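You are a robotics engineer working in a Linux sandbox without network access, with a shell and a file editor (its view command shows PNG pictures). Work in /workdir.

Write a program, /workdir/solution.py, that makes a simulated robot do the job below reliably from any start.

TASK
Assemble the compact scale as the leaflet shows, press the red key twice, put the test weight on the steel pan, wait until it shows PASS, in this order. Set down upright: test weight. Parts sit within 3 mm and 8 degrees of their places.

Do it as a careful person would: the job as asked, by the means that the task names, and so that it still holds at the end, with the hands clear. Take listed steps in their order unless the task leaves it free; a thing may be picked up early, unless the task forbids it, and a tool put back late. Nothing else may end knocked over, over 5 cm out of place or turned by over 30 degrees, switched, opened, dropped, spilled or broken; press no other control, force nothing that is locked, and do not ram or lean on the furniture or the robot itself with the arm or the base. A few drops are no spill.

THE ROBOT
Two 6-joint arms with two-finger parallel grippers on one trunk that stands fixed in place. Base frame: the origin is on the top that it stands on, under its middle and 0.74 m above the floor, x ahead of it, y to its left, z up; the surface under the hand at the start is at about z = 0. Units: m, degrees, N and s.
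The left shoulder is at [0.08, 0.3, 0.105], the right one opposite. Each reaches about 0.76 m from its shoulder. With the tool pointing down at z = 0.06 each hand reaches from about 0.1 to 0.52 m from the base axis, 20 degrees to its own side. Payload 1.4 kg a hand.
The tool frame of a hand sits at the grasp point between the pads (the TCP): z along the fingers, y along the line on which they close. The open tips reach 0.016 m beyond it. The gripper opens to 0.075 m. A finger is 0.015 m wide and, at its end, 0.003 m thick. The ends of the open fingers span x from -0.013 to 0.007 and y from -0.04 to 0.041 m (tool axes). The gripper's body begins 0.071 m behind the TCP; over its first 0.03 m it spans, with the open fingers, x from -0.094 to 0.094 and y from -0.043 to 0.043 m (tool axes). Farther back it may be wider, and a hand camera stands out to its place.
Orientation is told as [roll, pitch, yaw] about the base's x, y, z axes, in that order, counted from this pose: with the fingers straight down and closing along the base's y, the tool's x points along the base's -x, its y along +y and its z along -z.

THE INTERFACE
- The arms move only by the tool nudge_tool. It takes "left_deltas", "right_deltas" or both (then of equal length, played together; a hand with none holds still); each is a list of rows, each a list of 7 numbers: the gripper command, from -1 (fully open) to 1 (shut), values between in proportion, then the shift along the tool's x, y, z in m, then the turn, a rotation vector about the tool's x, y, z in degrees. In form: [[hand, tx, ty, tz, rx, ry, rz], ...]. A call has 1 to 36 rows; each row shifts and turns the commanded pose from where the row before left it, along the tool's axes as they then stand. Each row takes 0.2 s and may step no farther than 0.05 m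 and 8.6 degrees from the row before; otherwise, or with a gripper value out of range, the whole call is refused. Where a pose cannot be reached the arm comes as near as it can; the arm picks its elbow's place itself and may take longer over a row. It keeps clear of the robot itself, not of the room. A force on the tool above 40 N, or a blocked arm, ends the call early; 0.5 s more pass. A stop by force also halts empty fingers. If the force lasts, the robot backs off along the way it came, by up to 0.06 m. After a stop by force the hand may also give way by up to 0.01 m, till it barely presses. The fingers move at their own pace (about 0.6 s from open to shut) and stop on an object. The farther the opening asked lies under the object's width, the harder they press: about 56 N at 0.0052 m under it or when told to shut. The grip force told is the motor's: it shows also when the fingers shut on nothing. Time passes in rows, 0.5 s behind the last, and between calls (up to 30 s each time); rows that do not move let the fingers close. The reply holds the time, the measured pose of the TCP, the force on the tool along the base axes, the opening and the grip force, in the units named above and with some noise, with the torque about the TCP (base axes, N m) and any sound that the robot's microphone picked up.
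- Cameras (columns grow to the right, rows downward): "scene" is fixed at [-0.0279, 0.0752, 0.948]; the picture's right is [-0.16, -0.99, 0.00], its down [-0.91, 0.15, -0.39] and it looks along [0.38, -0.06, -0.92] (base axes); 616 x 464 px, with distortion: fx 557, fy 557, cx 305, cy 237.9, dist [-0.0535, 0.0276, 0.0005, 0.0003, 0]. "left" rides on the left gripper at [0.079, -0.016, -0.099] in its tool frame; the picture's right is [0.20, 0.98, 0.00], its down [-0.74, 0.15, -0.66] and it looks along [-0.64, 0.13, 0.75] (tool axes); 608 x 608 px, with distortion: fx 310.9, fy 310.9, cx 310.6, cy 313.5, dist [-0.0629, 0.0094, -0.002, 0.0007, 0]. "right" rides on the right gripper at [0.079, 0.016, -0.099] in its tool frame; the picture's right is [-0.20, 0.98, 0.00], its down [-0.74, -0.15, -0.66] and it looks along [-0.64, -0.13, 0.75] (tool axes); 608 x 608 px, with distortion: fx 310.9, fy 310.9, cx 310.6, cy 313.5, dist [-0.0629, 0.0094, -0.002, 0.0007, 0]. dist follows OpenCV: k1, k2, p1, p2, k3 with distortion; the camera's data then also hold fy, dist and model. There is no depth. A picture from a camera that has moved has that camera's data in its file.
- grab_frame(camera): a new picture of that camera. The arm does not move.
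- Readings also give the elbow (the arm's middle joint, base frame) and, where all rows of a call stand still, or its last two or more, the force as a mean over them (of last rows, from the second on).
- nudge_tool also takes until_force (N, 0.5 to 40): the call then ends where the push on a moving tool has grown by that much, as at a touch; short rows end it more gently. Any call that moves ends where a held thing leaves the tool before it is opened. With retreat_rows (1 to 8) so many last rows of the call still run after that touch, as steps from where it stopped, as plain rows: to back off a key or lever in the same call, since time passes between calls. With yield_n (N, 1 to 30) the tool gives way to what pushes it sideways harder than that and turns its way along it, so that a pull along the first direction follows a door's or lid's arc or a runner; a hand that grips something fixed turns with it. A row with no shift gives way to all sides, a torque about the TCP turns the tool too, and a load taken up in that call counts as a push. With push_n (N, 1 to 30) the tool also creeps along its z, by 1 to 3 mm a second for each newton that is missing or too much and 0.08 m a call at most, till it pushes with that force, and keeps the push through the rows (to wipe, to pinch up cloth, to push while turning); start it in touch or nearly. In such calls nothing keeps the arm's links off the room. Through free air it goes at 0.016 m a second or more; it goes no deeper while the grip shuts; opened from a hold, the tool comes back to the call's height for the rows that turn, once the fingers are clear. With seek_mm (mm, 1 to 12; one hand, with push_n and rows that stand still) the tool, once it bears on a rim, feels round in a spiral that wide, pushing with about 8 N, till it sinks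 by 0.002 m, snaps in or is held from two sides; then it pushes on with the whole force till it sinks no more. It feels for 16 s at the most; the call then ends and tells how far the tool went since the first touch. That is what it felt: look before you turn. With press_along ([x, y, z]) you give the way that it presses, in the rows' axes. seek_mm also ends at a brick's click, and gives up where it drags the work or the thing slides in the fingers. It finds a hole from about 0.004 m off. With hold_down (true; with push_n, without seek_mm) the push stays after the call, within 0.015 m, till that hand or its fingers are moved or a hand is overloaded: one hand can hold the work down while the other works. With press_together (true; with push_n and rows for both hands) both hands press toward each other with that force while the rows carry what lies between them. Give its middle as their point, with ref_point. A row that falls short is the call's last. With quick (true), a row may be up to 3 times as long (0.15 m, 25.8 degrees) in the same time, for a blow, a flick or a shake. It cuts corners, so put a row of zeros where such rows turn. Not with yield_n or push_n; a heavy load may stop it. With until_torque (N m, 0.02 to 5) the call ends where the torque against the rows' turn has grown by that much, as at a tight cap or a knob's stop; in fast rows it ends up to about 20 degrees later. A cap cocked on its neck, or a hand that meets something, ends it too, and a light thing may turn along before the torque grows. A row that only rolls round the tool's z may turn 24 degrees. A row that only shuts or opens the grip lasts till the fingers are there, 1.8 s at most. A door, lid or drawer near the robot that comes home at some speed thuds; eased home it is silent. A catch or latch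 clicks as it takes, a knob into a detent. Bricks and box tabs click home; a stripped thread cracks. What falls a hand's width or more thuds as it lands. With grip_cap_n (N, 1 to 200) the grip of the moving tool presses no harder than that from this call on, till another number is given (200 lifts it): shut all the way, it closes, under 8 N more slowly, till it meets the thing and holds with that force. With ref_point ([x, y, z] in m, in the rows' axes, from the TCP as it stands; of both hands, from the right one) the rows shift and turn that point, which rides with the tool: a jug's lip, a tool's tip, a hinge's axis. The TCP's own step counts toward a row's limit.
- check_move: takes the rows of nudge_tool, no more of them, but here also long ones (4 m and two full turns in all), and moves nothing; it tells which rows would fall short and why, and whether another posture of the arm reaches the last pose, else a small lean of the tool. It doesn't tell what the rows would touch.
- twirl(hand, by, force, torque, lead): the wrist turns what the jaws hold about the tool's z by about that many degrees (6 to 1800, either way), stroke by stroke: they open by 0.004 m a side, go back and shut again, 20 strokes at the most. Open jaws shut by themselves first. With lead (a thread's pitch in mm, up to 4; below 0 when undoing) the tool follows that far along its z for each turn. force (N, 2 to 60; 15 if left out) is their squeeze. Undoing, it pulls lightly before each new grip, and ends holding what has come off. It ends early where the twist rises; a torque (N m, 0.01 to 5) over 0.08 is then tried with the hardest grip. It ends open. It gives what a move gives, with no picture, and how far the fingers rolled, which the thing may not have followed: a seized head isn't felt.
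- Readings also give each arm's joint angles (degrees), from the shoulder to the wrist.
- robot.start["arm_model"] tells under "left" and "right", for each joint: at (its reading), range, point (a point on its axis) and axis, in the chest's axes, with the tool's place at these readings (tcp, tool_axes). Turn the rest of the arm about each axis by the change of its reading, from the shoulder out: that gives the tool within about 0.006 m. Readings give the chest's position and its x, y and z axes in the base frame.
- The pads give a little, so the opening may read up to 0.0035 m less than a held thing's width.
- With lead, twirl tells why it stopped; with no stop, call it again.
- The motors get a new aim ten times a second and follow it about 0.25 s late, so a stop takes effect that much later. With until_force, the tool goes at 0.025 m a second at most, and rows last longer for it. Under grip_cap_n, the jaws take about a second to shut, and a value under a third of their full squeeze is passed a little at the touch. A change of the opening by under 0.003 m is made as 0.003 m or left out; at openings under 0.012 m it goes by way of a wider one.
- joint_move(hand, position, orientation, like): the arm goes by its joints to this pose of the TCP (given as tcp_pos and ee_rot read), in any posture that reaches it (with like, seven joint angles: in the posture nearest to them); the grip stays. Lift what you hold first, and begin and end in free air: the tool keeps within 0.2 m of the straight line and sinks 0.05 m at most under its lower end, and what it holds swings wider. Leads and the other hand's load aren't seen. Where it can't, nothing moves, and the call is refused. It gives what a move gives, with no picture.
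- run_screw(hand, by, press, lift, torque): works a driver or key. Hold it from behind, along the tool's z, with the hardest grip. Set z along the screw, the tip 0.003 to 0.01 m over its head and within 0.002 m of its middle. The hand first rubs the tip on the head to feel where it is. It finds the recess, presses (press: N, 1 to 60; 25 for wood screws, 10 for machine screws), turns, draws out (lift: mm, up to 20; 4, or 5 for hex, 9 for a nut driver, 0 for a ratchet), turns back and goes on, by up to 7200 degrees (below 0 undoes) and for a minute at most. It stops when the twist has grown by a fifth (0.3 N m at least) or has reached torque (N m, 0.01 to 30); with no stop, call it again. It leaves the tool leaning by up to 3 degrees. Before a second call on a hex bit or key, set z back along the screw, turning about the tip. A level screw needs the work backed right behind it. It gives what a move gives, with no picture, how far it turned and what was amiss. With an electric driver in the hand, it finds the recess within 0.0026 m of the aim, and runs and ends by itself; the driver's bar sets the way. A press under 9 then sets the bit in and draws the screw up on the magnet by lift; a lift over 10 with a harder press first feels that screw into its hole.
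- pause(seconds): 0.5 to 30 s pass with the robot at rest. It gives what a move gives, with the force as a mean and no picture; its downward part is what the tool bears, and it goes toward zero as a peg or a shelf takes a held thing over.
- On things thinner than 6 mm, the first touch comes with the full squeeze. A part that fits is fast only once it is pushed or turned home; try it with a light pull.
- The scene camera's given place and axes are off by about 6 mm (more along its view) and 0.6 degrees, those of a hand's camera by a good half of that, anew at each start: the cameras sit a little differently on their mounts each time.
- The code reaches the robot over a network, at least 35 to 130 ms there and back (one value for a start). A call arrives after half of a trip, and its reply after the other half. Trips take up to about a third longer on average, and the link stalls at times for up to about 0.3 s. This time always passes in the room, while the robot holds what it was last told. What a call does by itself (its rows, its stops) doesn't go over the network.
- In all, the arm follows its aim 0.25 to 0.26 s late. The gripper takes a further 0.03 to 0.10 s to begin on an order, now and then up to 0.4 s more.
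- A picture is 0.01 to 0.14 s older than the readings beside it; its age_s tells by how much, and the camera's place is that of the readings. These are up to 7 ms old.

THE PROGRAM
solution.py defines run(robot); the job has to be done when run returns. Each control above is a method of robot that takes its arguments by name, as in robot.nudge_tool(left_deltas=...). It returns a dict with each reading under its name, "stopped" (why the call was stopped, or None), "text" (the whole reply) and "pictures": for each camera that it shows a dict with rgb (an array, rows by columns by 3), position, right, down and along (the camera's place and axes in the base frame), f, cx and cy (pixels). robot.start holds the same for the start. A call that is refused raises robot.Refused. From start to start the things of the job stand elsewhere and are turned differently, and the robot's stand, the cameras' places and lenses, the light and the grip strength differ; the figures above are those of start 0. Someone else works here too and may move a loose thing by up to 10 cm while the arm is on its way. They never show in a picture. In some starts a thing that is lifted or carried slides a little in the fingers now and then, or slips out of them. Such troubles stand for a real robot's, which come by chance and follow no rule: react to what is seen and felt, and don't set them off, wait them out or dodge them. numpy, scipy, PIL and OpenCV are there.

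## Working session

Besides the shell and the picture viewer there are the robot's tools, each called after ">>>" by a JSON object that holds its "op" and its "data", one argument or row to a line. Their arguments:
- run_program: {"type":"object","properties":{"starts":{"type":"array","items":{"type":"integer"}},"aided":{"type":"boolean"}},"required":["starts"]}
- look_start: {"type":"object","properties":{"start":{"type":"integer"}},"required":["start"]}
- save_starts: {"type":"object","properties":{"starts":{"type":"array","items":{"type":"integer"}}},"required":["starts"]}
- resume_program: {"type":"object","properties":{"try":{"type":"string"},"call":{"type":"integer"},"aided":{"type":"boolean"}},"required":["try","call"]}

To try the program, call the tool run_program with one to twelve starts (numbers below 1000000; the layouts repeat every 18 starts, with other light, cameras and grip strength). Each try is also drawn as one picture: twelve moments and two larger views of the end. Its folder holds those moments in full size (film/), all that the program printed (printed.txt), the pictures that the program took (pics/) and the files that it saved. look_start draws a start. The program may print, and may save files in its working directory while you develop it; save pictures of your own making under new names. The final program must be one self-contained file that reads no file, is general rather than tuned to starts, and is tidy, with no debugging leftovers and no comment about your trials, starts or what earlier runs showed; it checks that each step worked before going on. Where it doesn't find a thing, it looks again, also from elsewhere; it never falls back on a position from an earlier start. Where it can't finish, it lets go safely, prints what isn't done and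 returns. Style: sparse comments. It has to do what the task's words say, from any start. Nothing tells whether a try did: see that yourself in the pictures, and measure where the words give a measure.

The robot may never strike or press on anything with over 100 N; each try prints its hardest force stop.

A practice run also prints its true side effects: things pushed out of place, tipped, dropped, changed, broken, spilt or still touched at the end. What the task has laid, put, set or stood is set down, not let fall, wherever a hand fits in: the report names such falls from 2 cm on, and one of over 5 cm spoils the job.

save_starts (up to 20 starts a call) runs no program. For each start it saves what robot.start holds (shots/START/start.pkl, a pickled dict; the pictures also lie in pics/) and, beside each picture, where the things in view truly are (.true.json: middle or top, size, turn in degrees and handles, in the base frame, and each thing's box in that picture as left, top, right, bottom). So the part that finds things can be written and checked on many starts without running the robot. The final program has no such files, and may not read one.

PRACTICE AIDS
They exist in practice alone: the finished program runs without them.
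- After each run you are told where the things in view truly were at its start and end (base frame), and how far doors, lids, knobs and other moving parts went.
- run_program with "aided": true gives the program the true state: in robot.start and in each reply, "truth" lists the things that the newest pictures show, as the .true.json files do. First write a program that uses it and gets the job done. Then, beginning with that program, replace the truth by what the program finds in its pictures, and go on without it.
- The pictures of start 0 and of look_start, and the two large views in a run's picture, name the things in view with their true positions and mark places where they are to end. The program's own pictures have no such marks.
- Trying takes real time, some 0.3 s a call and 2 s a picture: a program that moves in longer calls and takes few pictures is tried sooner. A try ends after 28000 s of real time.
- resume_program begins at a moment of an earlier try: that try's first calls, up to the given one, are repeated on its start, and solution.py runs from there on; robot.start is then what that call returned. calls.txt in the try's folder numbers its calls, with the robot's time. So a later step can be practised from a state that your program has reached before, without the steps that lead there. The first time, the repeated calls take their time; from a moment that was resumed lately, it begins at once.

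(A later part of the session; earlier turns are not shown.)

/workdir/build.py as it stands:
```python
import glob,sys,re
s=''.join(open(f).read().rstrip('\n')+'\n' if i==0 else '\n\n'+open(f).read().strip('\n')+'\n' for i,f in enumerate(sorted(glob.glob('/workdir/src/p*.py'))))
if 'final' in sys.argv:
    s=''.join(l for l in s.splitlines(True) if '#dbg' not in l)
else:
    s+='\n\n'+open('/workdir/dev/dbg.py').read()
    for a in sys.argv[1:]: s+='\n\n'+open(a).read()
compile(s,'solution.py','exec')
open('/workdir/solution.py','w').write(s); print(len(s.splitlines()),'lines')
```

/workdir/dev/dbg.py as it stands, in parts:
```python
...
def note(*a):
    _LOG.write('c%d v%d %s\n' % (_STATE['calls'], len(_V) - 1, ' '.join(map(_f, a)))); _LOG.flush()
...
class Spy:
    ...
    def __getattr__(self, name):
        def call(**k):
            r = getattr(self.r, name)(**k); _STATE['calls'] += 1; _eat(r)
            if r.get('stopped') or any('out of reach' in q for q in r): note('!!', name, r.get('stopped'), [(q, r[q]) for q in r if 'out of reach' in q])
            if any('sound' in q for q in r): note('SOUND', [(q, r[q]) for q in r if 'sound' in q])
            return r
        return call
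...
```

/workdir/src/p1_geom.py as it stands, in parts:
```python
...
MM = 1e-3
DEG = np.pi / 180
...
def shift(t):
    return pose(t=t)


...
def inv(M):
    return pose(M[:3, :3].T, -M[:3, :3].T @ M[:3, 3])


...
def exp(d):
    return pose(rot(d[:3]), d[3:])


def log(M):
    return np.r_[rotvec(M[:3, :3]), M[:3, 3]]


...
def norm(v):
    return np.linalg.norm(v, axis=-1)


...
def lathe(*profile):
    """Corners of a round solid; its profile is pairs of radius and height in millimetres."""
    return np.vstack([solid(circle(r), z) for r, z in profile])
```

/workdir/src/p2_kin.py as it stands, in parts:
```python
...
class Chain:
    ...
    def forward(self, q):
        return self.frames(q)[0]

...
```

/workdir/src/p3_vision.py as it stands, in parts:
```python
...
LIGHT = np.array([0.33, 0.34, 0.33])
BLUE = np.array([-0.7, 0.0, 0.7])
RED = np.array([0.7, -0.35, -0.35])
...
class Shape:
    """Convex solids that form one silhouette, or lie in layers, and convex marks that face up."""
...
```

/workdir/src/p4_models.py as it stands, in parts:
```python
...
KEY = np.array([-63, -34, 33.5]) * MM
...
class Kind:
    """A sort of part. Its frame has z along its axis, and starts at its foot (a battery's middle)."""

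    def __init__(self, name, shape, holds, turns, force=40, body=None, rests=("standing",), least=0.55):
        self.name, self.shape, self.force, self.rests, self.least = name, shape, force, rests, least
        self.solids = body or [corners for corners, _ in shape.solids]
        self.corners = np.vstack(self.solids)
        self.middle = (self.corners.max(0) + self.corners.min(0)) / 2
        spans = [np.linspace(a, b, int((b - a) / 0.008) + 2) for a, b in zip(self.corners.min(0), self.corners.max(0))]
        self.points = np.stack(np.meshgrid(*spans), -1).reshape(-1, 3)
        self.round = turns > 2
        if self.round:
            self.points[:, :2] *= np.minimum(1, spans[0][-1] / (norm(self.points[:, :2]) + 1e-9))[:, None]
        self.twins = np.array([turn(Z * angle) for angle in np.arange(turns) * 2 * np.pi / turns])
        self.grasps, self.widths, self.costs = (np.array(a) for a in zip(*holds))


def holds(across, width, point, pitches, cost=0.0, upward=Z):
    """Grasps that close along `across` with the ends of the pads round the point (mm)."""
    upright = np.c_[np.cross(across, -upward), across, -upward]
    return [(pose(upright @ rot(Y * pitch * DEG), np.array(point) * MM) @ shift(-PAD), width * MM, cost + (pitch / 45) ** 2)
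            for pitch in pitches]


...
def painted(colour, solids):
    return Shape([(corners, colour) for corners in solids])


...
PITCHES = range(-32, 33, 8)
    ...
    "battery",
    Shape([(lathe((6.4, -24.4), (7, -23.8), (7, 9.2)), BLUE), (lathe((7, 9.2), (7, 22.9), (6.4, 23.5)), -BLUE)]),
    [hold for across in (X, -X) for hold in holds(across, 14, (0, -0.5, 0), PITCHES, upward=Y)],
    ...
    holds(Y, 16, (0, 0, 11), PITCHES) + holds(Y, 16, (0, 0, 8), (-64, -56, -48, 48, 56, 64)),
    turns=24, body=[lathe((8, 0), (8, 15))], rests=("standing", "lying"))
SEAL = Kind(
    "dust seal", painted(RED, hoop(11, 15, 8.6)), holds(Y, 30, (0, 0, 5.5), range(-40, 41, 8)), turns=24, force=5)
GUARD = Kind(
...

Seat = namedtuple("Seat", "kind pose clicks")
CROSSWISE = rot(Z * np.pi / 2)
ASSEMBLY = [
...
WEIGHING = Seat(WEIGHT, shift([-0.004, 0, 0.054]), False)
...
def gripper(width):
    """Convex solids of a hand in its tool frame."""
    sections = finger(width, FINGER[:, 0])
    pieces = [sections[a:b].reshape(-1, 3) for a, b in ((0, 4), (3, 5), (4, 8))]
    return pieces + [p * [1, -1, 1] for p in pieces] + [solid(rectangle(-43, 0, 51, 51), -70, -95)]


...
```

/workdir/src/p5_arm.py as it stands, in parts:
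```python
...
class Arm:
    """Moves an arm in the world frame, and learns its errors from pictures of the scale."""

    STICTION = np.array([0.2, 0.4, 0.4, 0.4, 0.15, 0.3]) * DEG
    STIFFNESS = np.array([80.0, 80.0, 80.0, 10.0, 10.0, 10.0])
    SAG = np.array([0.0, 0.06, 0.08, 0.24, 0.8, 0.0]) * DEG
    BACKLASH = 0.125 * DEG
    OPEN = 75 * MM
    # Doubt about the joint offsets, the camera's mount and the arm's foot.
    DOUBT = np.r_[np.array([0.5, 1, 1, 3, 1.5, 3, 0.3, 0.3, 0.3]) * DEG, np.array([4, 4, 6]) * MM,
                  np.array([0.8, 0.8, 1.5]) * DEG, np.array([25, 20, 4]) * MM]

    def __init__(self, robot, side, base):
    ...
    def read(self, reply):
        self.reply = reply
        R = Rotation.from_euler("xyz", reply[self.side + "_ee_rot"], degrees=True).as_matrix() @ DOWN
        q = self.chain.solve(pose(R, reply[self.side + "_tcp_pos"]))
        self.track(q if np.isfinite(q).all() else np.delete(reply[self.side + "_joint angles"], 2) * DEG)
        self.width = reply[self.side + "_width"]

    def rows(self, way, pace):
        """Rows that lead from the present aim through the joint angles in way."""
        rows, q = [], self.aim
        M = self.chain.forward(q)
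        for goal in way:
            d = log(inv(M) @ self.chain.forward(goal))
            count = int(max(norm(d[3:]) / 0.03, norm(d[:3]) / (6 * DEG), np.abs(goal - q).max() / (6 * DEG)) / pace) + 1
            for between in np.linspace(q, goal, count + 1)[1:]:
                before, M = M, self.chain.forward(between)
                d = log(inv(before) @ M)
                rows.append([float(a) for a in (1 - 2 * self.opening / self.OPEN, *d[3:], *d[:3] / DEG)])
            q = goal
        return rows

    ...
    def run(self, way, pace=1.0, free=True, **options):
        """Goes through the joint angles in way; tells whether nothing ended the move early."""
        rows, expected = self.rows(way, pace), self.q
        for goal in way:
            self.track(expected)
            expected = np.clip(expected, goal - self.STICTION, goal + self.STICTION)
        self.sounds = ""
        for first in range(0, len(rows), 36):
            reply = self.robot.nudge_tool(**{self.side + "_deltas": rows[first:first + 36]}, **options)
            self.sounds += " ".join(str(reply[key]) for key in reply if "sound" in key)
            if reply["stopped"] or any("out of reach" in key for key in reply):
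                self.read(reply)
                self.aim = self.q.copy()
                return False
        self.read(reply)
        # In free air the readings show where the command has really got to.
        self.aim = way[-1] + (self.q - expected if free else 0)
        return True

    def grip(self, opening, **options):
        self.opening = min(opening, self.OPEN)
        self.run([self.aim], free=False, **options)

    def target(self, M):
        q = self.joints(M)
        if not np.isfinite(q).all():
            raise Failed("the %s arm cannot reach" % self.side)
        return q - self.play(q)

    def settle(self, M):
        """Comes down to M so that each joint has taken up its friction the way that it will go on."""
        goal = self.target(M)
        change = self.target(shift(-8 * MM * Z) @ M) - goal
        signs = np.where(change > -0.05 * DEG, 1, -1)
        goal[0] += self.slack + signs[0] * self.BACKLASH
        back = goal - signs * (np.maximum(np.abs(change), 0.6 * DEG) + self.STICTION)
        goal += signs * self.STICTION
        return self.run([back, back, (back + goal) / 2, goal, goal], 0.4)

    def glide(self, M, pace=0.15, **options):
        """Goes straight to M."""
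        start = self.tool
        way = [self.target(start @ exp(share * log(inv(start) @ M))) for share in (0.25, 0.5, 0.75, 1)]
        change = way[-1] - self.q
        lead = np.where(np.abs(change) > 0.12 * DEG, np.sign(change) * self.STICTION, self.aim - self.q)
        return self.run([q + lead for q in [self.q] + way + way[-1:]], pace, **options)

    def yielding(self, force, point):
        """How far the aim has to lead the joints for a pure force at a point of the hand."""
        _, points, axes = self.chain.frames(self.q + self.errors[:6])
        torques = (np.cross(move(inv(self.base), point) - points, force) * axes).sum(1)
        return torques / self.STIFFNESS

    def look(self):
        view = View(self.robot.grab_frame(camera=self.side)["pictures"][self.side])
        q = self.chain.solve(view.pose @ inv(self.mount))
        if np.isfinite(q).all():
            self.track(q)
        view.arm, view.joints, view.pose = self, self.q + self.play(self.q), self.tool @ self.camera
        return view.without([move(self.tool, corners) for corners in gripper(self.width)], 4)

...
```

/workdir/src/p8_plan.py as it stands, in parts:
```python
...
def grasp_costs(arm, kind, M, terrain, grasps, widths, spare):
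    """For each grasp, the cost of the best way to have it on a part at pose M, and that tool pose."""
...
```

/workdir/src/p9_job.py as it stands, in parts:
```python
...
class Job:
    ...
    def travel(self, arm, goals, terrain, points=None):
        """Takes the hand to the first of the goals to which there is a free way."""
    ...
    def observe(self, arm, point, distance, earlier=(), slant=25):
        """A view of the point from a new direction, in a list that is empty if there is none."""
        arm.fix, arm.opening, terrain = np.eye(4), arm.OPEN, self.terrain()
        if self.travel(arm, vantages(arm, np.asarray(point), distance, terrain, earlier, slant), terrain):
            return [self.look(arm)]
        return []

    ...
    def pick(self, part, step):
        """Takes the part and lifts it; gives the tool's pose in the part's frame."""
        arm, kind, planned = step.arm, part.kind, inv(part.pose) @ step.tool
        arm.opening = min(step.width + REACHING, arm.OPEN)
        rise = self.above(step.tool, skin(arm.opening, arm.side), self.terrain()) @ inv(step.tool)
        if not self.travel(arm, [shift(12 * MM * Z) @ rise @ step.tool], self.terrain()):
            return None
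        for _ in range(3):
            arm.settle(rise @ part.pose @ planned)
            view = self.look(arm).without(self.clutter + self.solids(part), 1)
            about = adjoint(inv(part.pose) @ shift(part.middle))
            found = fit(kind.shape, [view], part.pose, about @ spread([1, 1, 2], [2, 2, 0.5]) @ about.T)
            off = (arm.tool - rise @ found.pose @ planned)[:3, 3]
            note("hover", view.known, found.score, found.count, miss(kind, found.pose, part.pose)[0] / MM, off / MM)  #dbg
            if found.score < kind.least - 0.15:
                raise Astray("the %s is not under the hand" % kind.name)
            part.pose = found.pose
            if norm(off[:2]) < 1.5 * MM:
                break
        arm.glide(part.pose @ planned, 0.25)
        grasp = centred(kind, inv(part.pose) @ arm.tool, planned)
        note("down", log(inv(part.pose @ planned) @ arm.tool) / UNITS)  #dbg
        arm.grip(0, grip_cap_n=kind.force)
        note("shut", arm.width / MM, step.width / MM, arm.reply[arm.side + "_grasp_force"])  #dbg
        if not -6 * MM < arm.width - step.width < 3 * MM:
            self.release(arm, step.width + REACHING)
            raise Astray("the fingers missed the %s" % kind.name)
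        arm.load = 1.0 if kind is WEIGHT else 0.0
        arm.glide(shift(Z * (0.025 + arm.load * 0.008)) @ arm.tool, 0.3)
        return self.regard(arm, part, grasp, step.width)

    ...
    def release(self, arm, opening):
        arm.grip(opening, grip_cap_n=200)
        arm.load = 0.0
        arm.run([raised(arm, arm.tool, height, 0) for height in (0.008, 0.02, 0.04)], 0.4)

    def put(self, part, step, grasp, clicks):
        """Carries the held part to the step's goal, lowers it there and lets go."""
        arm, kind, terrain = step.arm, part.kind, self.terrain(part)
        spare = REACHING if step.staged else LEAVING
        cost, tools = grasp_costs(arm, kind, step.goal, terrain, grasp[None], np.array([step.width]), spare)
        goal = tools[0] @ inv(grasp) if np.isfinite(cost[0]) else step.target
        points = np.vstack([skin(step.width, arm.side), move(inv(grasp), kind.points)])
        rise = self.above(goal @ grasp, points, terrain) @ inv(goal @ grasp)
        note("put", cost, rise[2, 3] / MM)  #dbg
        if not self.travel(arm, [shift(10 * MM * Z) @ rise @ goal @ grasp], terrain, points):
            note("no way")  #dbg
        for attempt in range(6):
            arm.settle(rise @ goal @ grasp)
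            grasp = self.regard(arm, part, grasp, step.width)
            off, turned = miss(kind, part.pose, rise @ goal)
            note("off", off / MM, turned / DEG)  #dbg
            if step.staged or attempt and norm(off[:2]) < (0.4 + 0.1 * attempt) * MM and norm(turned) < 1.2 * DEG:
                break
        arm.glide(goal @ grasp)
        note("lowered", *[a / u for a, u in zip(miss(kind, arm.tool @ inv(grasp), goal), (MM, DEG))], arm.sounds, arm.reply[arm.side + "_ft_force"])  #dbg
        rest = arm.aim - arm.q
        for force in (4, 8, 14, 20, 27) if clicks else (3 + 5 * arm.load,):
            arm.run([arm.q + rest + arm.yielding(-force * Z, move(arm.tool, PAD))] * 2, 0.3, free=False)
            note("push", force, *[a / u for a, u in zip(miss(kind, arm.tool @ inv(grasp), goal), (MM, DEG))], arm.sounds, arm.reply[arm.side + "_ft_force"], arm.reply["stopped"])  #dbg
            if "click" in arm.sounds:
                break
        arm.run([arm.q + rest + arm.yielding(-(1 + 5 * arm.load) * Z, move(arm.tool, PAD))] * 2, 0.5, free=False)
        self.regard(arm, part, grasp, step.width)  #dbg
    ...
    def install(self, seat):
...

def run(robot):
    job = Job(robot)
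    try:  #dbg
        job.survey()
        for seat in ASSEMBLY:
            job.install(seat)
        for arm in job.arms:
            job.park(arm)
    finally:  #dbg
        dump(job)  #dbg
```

```bash
cd /workdir; cat runs/013_start8/w.txt
```

```text
1x1.5 mean [-0.8  -1.16 -0.39] std [0.53 0.56 0.43 0.1  0.09 0.17 0.1  0.03 0.11] std4 [0.72 0.8  0.93]
[[-1.9  -0.5  -0.6   0.15 -0.3   0.56 -0.16 -0.03  0.15]
 [-0.4  -1.5  -0.1   0.26 -0.07  0.1  -0.13  0.03  0.26]
 [-0.7  -1.5  -0.1   0.26 -0.05  0.09 -0.04 -0.    0.26]
 [-0.8  -1.1   0.1   0.21 -0.1   0.1  -0.01 -0.    0.21]
 [-1.5  -1.5  -0.2   0.31 -0.22  0.34 -0.12 -0.    0.31]
 [ 0.   -1.   -0.3   0.15  0.07 -0.03 -0.04 -0.    0.15]
 [-0.2  -0.1  -0.8  -0.01 -0.07  0.28 -0.24 -0.09 -0.11]
 [-1.1  -1.1  -0.7   0.23 -0.17  0.38 -0.21 -0.    0.23]
 [-0.8  -1.3   0.1   0.24 -0.07  0.08 -0.   -0.    0.24]
 [-1.3  -1.1  -1.2   0.24 -0.21  0.55 -0.34 -0.    0.24]
 [-0.9  -2.1  -0.8   0.41 -0.01  0.19 -0.15  0.09  0.41]
 [-0.8  -1.8   0.4   0.29 -0.15  0.09 -0.07 -0.06  0.29]
 [ 0.    0.    0.    0.    0.    0.    0.    0.    0.  ]
 [-1.4  -1.7   0.1   0.34 -0.16  0.19 -0.03 -0.    0.34]]
8x1.5 mean [-0.77 -1.58 -0.78] std [0.52 0.63 0.62 0.1  0.09 0.23 0.16 0.04 0.1 ] std4 [0.4  0.64 0.79]
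1x1.5+2 mean [-0.83 -1.26 -0.57] std [0.55 0.6  0.54 0.11 0.08 0.17 0.13 0.05 0.11] std4 [0.65 0.52 0.68]
1x4 mean [-2.05 -3.23 -1.16] std [0.72 0.69 0.68 0.12 0.11 0.21 0.12 0.04 0.13] std4 [1.   0.69 0.99]
1x.3 mean [-0.21 -0.19 -0.2 ] std [0.54 0.37 0.47 0.07 0.06 0.16 0.08 0.02 0.07] std4 [0.5  0.49 0.81]
[[-1.5  -0.5  -1.7   0.16 -0.02  0.46 -0.13  0.    0.06]
 [ 1.2   0.2   0.1  -0.07  0.07 -0.15 -0.11  0.06  0.03]
 [-0.3  -0.3  -0.1   0.06 -0.05  0.09 -0.04  0.    0.06]
 [ 0.    0.1  -0.1  -0.02 -0.01  0.03 -0.03 -0.   -0.02]
 [-0.5   0.2   0.   -0.02 -0.03  0.06  0.07 -0.03 -0.02]
 [ 0.   -0.1  -0.5   0.02 -0.    0.11 -0.11 -0.    0.02]
 [-0.7  -1.1   0.    0.2  -0.08  0.1  -0.03 -0.    0.2 ]
 [ 0.    0.2  -0.1  -0.03 -0.02  0.04 -0.03  0.   -0.03]
 [ 0.    0.    0.    0.    0.    0.    0.    0.    0.  ]
 [-0.1  -0.8   0.    0.13  0.03 -0.05  0.01 -0.    0.13]
 [ 0.2  -0.8  -0.1   0.14  0.01 -0.01 -0.1   0.03  0.04]
 [-1.3   0.4  -1.2  -0.03 -0.15  0.51 -0.17 -0.06 -0.03]
 [ 0.    0.    0.    0.    0.    0.    0.    0.    0.  ]
 [-0.3  -0.2  -1.1   0.05 -0.07  0.34 -0.27 -0.    0.05]]
1x.3rot mean [-0.24 -0.23 -0.17] std [0.41 0.37 0.37 0.07 0.09 0.16 0.09 0.04 0.06] std4 [0.77 0.61 0.62]
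t: 163.6
left_tcp_pos: [0.352, 0.1891, 0.1304]
left_ee_rot: [0.2, -0.4, -1.1]
left_ft_force: [2.2, -0.7, -0.1]
left_moment: [0.01, 0.02, 0.02]
left_width: 0.075
left_grasp_force: 0.1
left_joint angles: [18.6, 17.9, 0.0, 82.6, 79.3, 90.3, 17.5]
left_elbow: [0.156, 0.2678, 0.3562]
right_tcp_pos: [0.4002, -0.2962, 0.117]
right_ee_rot: [0.5, 1.3, 0.8]
right_ft_force: [0.3, -0.3, -0.6]
right_moment: [-0.02, 0.0, 0.01]
right_width: 0.075
right_grasp_force: 0.0
right_joint angles: [0.4, 26.6, 0.0, 73.8, 81.0, 89.5, -0.3]
right_elbow: [0.198, -0.299, 0.341]
left joints allow a turn about the tool's z of: [140.0, -100.0]
chest position: [-0.0001, 0.0001, 0.105]
chest axes: [[1.0, 0.0, 0.0], [0.0, 1.0, 0.0], [0.0, 0.0, 1.0]] ['stopped', 'text', 't', 'left_tcp_pos', 'left_ee_rot', 'left_ft_force', 'left_moment', 'left_width', 'left_grasp_force', 'left_joint angles', 'left_elbow', 'right_tcp_pos', 'right_ee_rot', 'right_ft_force', 'right_moment', 'right_width', 'right_grasp_force', 'right_joint angles', 'right_elbow', "left joints allow a turn about the tool's z of", 'chest position', 'chest axes', 'pictures']
```

```bash
cd /workdir; python3 - <<'E'
s=open('src/p5_arm.py').read()
s=s.replace('''                before, M = M, self.chain.forward(between)
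                d = log(inv(before) @ M)
                rows.append([float(a) for a in (1 - 2 * self.opening / self.OPEN, *d[3:], *d[:3] / DEG)])
''','''                d = log(inv(M) @ self.chain.forward(between))
                turning, shifting = np.round(d[:3] / DEG, 1), np.round(d[3:], 4)
                M = M @ exp(np.r_[turning * DEG, shifting])
                rows.append([float(a) for a in (1 - 2 * self.opening / self.OPEN, *shifting, *turning)])
''')
s=s.replace('''        """Rows that lead from the present aim through the joint angles in way."""''','''        """Rows that lead from the present aim through the joint angles in way, in the steps that the robot resolves."""''')
a=s.index('    def settle(self'); b=s.index('    def yielding')
s=s[:a]+'''    def glide(self, M, pace=0.2, **options):
        """Goes straight to M. Joints that have to move are led by their friction, the others left slack."""
        start = self.tool
        d = log(inv(start) @ M)
        way = [self.target(start @ exp(share * d)) for share in np.linspace(0, 1, int(norm(d[3:]) / 0.008) + 2)[1:]]
        change = way[-1] - self.q
        lead = np.where(np.abs(change) > self.FINE, np.sign(change) * self.STICTION, 0.3 * (self.aim - self.q))
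        return self.run([q + lead for q in [self.q] + way + way[-1:]], pace, **options)

    def align(self, M, tolerance):
        for _ in range(4):
            off = log(self.tool @ inv(M))[:3], (self.tool - M)[:3, 3]
            note("   align", off[1] / MM, off[0] / DEG)  #dbg
            if norm(off[1] * [1, 1, 0.4]) < tolerance and norm(off[0]) < DEG:
                break
            self.glide(M)

'''+s[b:]
s=s.replace('''    STICTION = np.array([0.2, 0.4, 0.4, 0.4, 0.15, 0.3]) * DEG
''','''    STICTION = np.array([0.18, 0.35, 0.3, 0.3, 0.13, 0.25]) * DEG
    FINE = np.array([0.05, 0.05, 0.06, 0.1, 0.1, 0.25]) * DEG
''')
s=s.replace("for corners in gripper(self.width)], 4)","for corners in gripper(self.width)], 3)")
s=s.replace('''self.sounds += " ".join(str(reply[key]) for key in reply if "sound" in key)''','''self.sounds += reply["text"]''')
open('src/p5_arm.py','w').write(s)

s=open('src/p4_models.py').read()
s=s.replace('''    Shape([(lathe((6.4, -24.4), (7, -23.8), (7, 9.2)), BLUE), (lathe((7, 9.2), (7, 22.9), (6.4, 23.5)), -BLUE)]),''',
'''    Shape([(lathe((6.6, -24.2), (7, -23.8), (7, 9.2)), BLUE), (lathe((7, 9.2), (7, 22.9), (6.4, 23.5)), -BLUE),
           (lathe((6.3, -24.4)), LIGHT)], layered=True),''')
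s=s.replace("def __init__(self, name, shape, holds, turns, force=40,","def __init__(self, name, shape, holds, turns, force=40, squeeze=1.0,")
s=s.replace("self.name, self.shape, self.force, self.rests, self.least = name, shape, force, rests, least","self.name, self.shape, self.rests, self.least = name, shape, rests, least\n        self.force, self.squeeze = force, squeeze")
s=s.replace("turns=24, force=5)","turns=24,\n    squeeze=1.7 * MM)")
s=s.replace('''
Seat = namedtuple''','''TOUCH = Kind("red key", painted(RED, [lathe((1, 0))]), holds(Y, 0, (0, 0, 8), PITCHES), turns=24)

Seat = namedtuple''')
open('src/p4_models.py','w').write(s)

s=open('src/p9_job.py').read()
s=s.replace("            arm.settle(rise @ part.pose @ planned)\n","            arm.align(rise @ part.pose @ planned, 1.5 * MM)\n")
s=s.replace("            if norm(off[:2]) < 1.5 * MM:","            if norm(off[:2]) < 2 * MM:")
s=s.replace("        arm.glide(part.pose @ planned, 0.25)\n","        arm.glide(shift(3 * MM * Z) @ part.pose @ planned, 0.3)\n        arm.glide(part.pose @ planned)\n")
s=s.replace("arm.grip(0, grip_cap_n=kind.force)","arm.grip(max(0, step.width - kind.squeeze), grip_cap_n=kind.force)")
s=s.replace('''        cost, tools = grasp_costs(arm, kind, step.goal, terrain, grasp[None], np.array([step.width]), spare)
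        goal = tools[0] @ inv(grasp) if np.isfinite(cost[0]) else step.target
''','''        goal = step.target
''').replace('note("put", cost, ','note("put", ')
s=s.replace('''            arm.settle(rise @ goal @ grasp)
''','''            arm.align(rise @ goal @ grasp, 0.7 * MM)
''').replace("attempt and norm(off[:2]) < (0.4 + 0.1 * attempt) * MM","norm(off[:2]) < (0.7 + 0.1 * attempt) * MM")
s=s.replace("(MM, DEG))], arm.sounds, ","(MM, DEG))], ")
s=s.replace('''

def run(robot):''','''
    def press(self):
        terrain = self.terrain()
        options = [(cost + extra, arm, tool) for arm in self.arms for extra, cost, tool in zip(
            TOUCH.costs, *grasp_costs(arm, TOUCH, shift(KEY), terrain, TOUCH.grasps, TOUCH.widths, 0))]
        _, arm, tool = min(options, key=lambda option: option[0])
        arm.opening = 0.0
        self.travel(arm, [shift(20 * MM * Z) @ tool], terrain)
        for force in (5, 8):
            for _ in range(2):
                arm.align(tool, MM)
                self.look(arm)
            q = arm.q.copy()
            down = arm.target(shift(-6 * MM * Z) @ tool) + arm.yielding(-force * Z, KEY)
            arm.run([down, down, down, arm.target(shift(5 * MM * Z) @ tool)], 0.3)
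            note("pressed", force)  #dbg
            self.look(arm)
            self.robot.grab_frame(camera="scene")  #dbg
        self.release(arm, arm.OPEN)


def run(robot):''')
s=s.replace('''            job.install(seat)
''','''            job.install(seat)
        job.press()
        job.install(WEIGHING)
        for _ in range(4):  #dbg
            job.observe(job.arms[1], [-.0735, .016, .03], .15, (), 25)  #dbg
            robot.pause(seconds=2)  #dbg
''')
open('src/p9_job.py','w').write(s)
s=open('dev/dbg.py').read()
s=s.replace('''            if any('sound' in q for q in r): note('SOUND', [(q, r[q]) for q in r if 'sound' in q])
''','''            if name in ('nudge_tool', 'pause'):
                odd = [l for l in r['text'].splitlines() if not l.startswith(('t:', 'left_', 'right_', 'chest ', 'left joints allow', 'right joints allow', 'truth'))]
                if odd: note('SAYS', [l[:150] for l in odd[:3]], [q for q in r if not q.startswith(('left', 'right', 'chest')) and q not in ('stopped', 'text', 't', 'pictures', 'truth')])
''')
open('dev/dbg.py','w').write(s)
E
python3 build.py
```

```text
1388 lines
```

>>> {"op": "run_program", "data": {
  "starts": [8,2],
  "aided": true
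}}

```text
start 8: the program crashed; ended at 591 s after 366 calls; force stops 0; side effects: cs base is still touched; cs cal key is still touched; picture: runs/014_start8/film.png
truly, at the start (base frame, m): dust seal middle [0.18, 0.014, 0.012], turned 70.0 degrees; steel pan middle [0.363, -0.123, 0.014], turned -90.0 degrees; pan guard middle [0.37, -0.25, 0.018], turned 164.0 degrees; penlight battery middle [0.175, 0.308, 0.007], turned 34.0 degrees; penlight battery middle [0.227, 0.184, 0.016], turned -122.0 degrees; battery cover middle [0.351, 0.116, 0.018], turned 101.0 degrees; bubble level middle [0.294, 0.198, 0.017], turned 150.0 degrees; pan support middle [0.253, -0.123, 0.019], turned -90.0 degrees; red key middle [0.255, -0.032, 0.031], slid to -0.0 (shut 0.0, open 0.002); test weight middle [0.211, -0.193, 0.042], turned -23.0 degrees; steel pan top [0.363, -0.123, 0.019], turned -90.0 degrees; compact scale middle [0.318, 0.002, 0.03], turned -90.0 degrees; leaflet middle [0.578, 0.053, 0.133], turned -89.0 degrees; scale job board middle [0.318, 0.002, 0.012], turned -90.0 degrees; grey key middle [0.232, -0.032, 0.031], slid to -0.0 (shut 0.0, open 0.002); duster middle [0.568, 0.702, 0.021], its own corners [[0.507, 0.675, 0.001], [0.473, 0.751, 0.004], [0.582, 0.651, 0.042], [0.623, 0.618, 0.001]], 21% lying open
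truly, at the end (base frame, m): dust seal middle [0.169, 0.017, 0.011], turned 73.0 degrees; steel pan middle [0.359, -0.119, 0.014], turned -89.0 degrees; pan guard middle [0.369, -0.245, 0.018], turned 166.0 degrees; penlight battery middle [0.475, -0.092, 0.007], turned -90.0 degrees; penlight battery middle [0.459, -0.067, 0.007], turned -90.0 degrees; battery cover middle [0.375, 0.044, 0.039], turned -84.0 degrees; bubble level middle [0.288, -0.037, 0.033], turned 152.0 degrees; pan support middle [0.249, -0.121, 0.019], turned -89.0 degrees; red key middle [0.248, -0.031, 0.031], slid to 0.0001 (shut 0.0, open 0.002); test weight middle [0.209, -0.192, 0.042], turned -21.0 degrees; steel pan top [0.359, -0.119, 0.019], turned -89.0 degrees; compact scale middle [0.31, 0.005, 0.03], turned -88.0 degrees; grey key middle [0.225, -0.032, 0.031], slid to -0.0 (shut 0.0, open 0.002); scale job board middle [0.311, 0.005, 0.012], turned -89.0 degrees; leaflet middle [0.578, 0.053, 0.133], turned -89.0 degrees
truly, parts that move: red key slides from 0 (shut) to 2 (open) mm: -0 at the start, -0 to 0.2 on the way, 0.1 at the end; grey key slides from 0 (shut) to 2 (open) mm: -0 at the start, -0 to -0 on the way, -0 at the end
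calls 366 views 79 t 590.6 real 529
Traceback (most recent call last):
  File "solution.py", line 1388, in run
    _run(Spy(robot))
    ~~~~^^^^^^^^^^^^
  File "solution.py", line 1326, in run
    job.install(seat)
    ~~~~~~~~~~~^^^^^^
  File "solution.py", line 1284, in install
    self.put(part, step, grasp, seat.clicks and not step.staged)
    ~~~~~~~~^^^^^^^^^^^^^^^^^^^^^^^^^^^^^^^^^^^^^^^^^^^^^^^^^^^^
  File "solution.py", line 1267, in put
    self.release(arm, step.width + spare)
    ~~~~~~~~~~~~^^^^^^^^^^^^^^^^^^^^^^^^^
  File "solution.py", line 1237, in release
    arm.run([raised(arm, arm.tool, height, 0) for height in (0.008, 0.02, 0.04)], 0.4)
    ~~~~~~~^^^^^^^^^^^^^^^^^^^^^^^^^^^^^^^^^^^^^^^^^^^^^^^^^^^^^^^^^^^^^^^^^^^^^^^^^^^
  File "solution.py", line 628, in run
    rows, expected = self.rows(way, pace), self.q
                     ~~~~~~~~~^^^^^^^^^^^
  File "solution.py", line 609, in rows
    d = log(inv(M) @ self.chain.forward(goal))
                     ~~~~~~~~~~~~~~~~~~^^^^^^
  File "solution.py", line 145, in forward
    return self.frames(q)[0]
           ~~~~~~~~~~~^^^
  File "solution.py", line 137, in frames
    for point, axis, angle in zip(self.points, self.axes, q - self.home):
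                                                          ~~^~~~~~~~~~~
TypeError: unsupported operand type(s) for -: 'NoneType' and 'float'

start 2: the program crashed; ended at 143 s after 69 calls; force stops 0; side effects: none; picture: runs/014_start2/film.png
truly, at the start (base frame, m): dust seal middle [0.358, 0.211, 0.014], turned 103.0 degrees; steel pan middle [0.413, -0.173, 0.014], turned -90.0 degrees; pan guard middle [0.464, -0.296, 0.018], turned -134.0 degrees; penlight battery middle [0.177, -0.016, 0.007], turned 143.0 degrees; penlight battery middle [0.268, 0.26, 0.007], turned 34.0 degrees; battery cover middle [0.392, 0.133, 0.018], turned -165.0 degrees; bubble level middle [0.224, 0.145, 0.008], turned -81.0 degrees; pan support middle [0.247, -0.277, 0.016], turned 144.0 degrees; red key middle [0.305, -0.082, 0.031], slid to -0.0 (shut 0.0, open 0.002); test weight middle [0.335, -0.286, 0.042], turned -171.0 degrees; steel pan top [0.413, -0.173, 0.019], turned -90.0 degrees; compact scale middle [0.368, -0.048, 0.03], turned -90.0 degrees; grey key middle [0.282, -0.082, 0.031], slid to -0.0 (shut 0.0, open 0.002); scale job board middle [0.368, -0.048, 0.012], turned -90.0 degrees; leaflet middle [0.628, -0.048, 0.133], turned -90.0 degrees; duster middle [0.618, 0.652, 0.021], its own corners [[0.557, 0.625, 0.001], [0.523, 0.701, 0.004], [0.632, 0.601, 0.042], [0.673, 0.568, 0.001]], 21% lying open
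truly, at the end (base frame, m): dust seal middle [0.358, 0.211, 0.014], turned 103.0 degrees; steel pan middle [0.413, -0.173, 0.014], turned -90.0 degrees; pan guard middle [0.464, -0.296, 0.018], turned -134.0 degrees; penlight battery middle [0.177, -0.016, 0.007], turned 143.0 degrees; penlight battery middle [0.268, 0.26, 0.007], turned 34.0 degrees; battery cover middle [0.392, 0.133, 0.018], turned -165.0 degrees; bubble level middle [0.224, 0.145, 0.008], turned -81.0 degrees; pan support middle [0.247, -0.277, 0.016], turned 144.0 degrees; red key middle [0.305, -0.082, 0.031], slid to -0.0 (shut 0.0, open 0.002); test weight middle [0.335, -0.286, 0.042], turned -171.0 degrees; steel pan top [0.413, -0.173, 0.019], turned -90.0 degrees; compact scale middle [0.368, -0.048, 0.03], turned -90.0 degrees; grey key middle [0.282, -0.082, 0.031], slid to -0.0 (shut 0.0, open 0.002); scale job board middle [0.368, -0.048, 0.012], turned -90.0 degrees; leaflet middle [0.628, -0.048, 0.133], turned -90.0 degrees; duster middle [0.618, 0.652, 0.021], its own corners [[0.557, 0.625, 0.001], [0.523, 0.701, 0.004], [0.632, 0.601, 0.042], [0.673, 0.568, 0.001]], 21% lying open
truly, parts that move: red key slides from 0 (shut) to 2 (open) mm: -0 at the start, -0 to -0 on the way, -0 at the end; grey key slides from 0 (shut) to 2 (open) mm: -0 at the start, -0 to -0 on the way, -0 at the end
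calls 69 views 22 t 143.3 real 117
Traceback (most recent call last):
  File "solution.py", line 1388, in run
    _run(Spy(robot))
    ~~~~^^^^^^^^^^^^
  File "solution.py", line 1326, in run
    job.install(seat)
    ~~~~~~~~~~~^^^^^^
  File "solution.py", line 1284, in install
    self.put(part, step, grasp, seat.clicks and not step.staged)
    ~~~~~~~~^^^^^^^^^^^^^^^^^^^^^^^^^^^^^^^^^^^^^^^^^^^^^^^^^^^^
  File "solution.py", line 1244, in put
    points = np.vstack([skin(step.width, arm.side), move(inv(grasp), kind.points)])
                                                         ~~~^^^^^^^
  File "solution.py", line 45, in inv
    return pose(M[:3, :3].T, -M[:3, :3].T @ M[:3, 3])
                ~^^^^^^^^
TypeError: 'NoneType' object is not subscriptable
```

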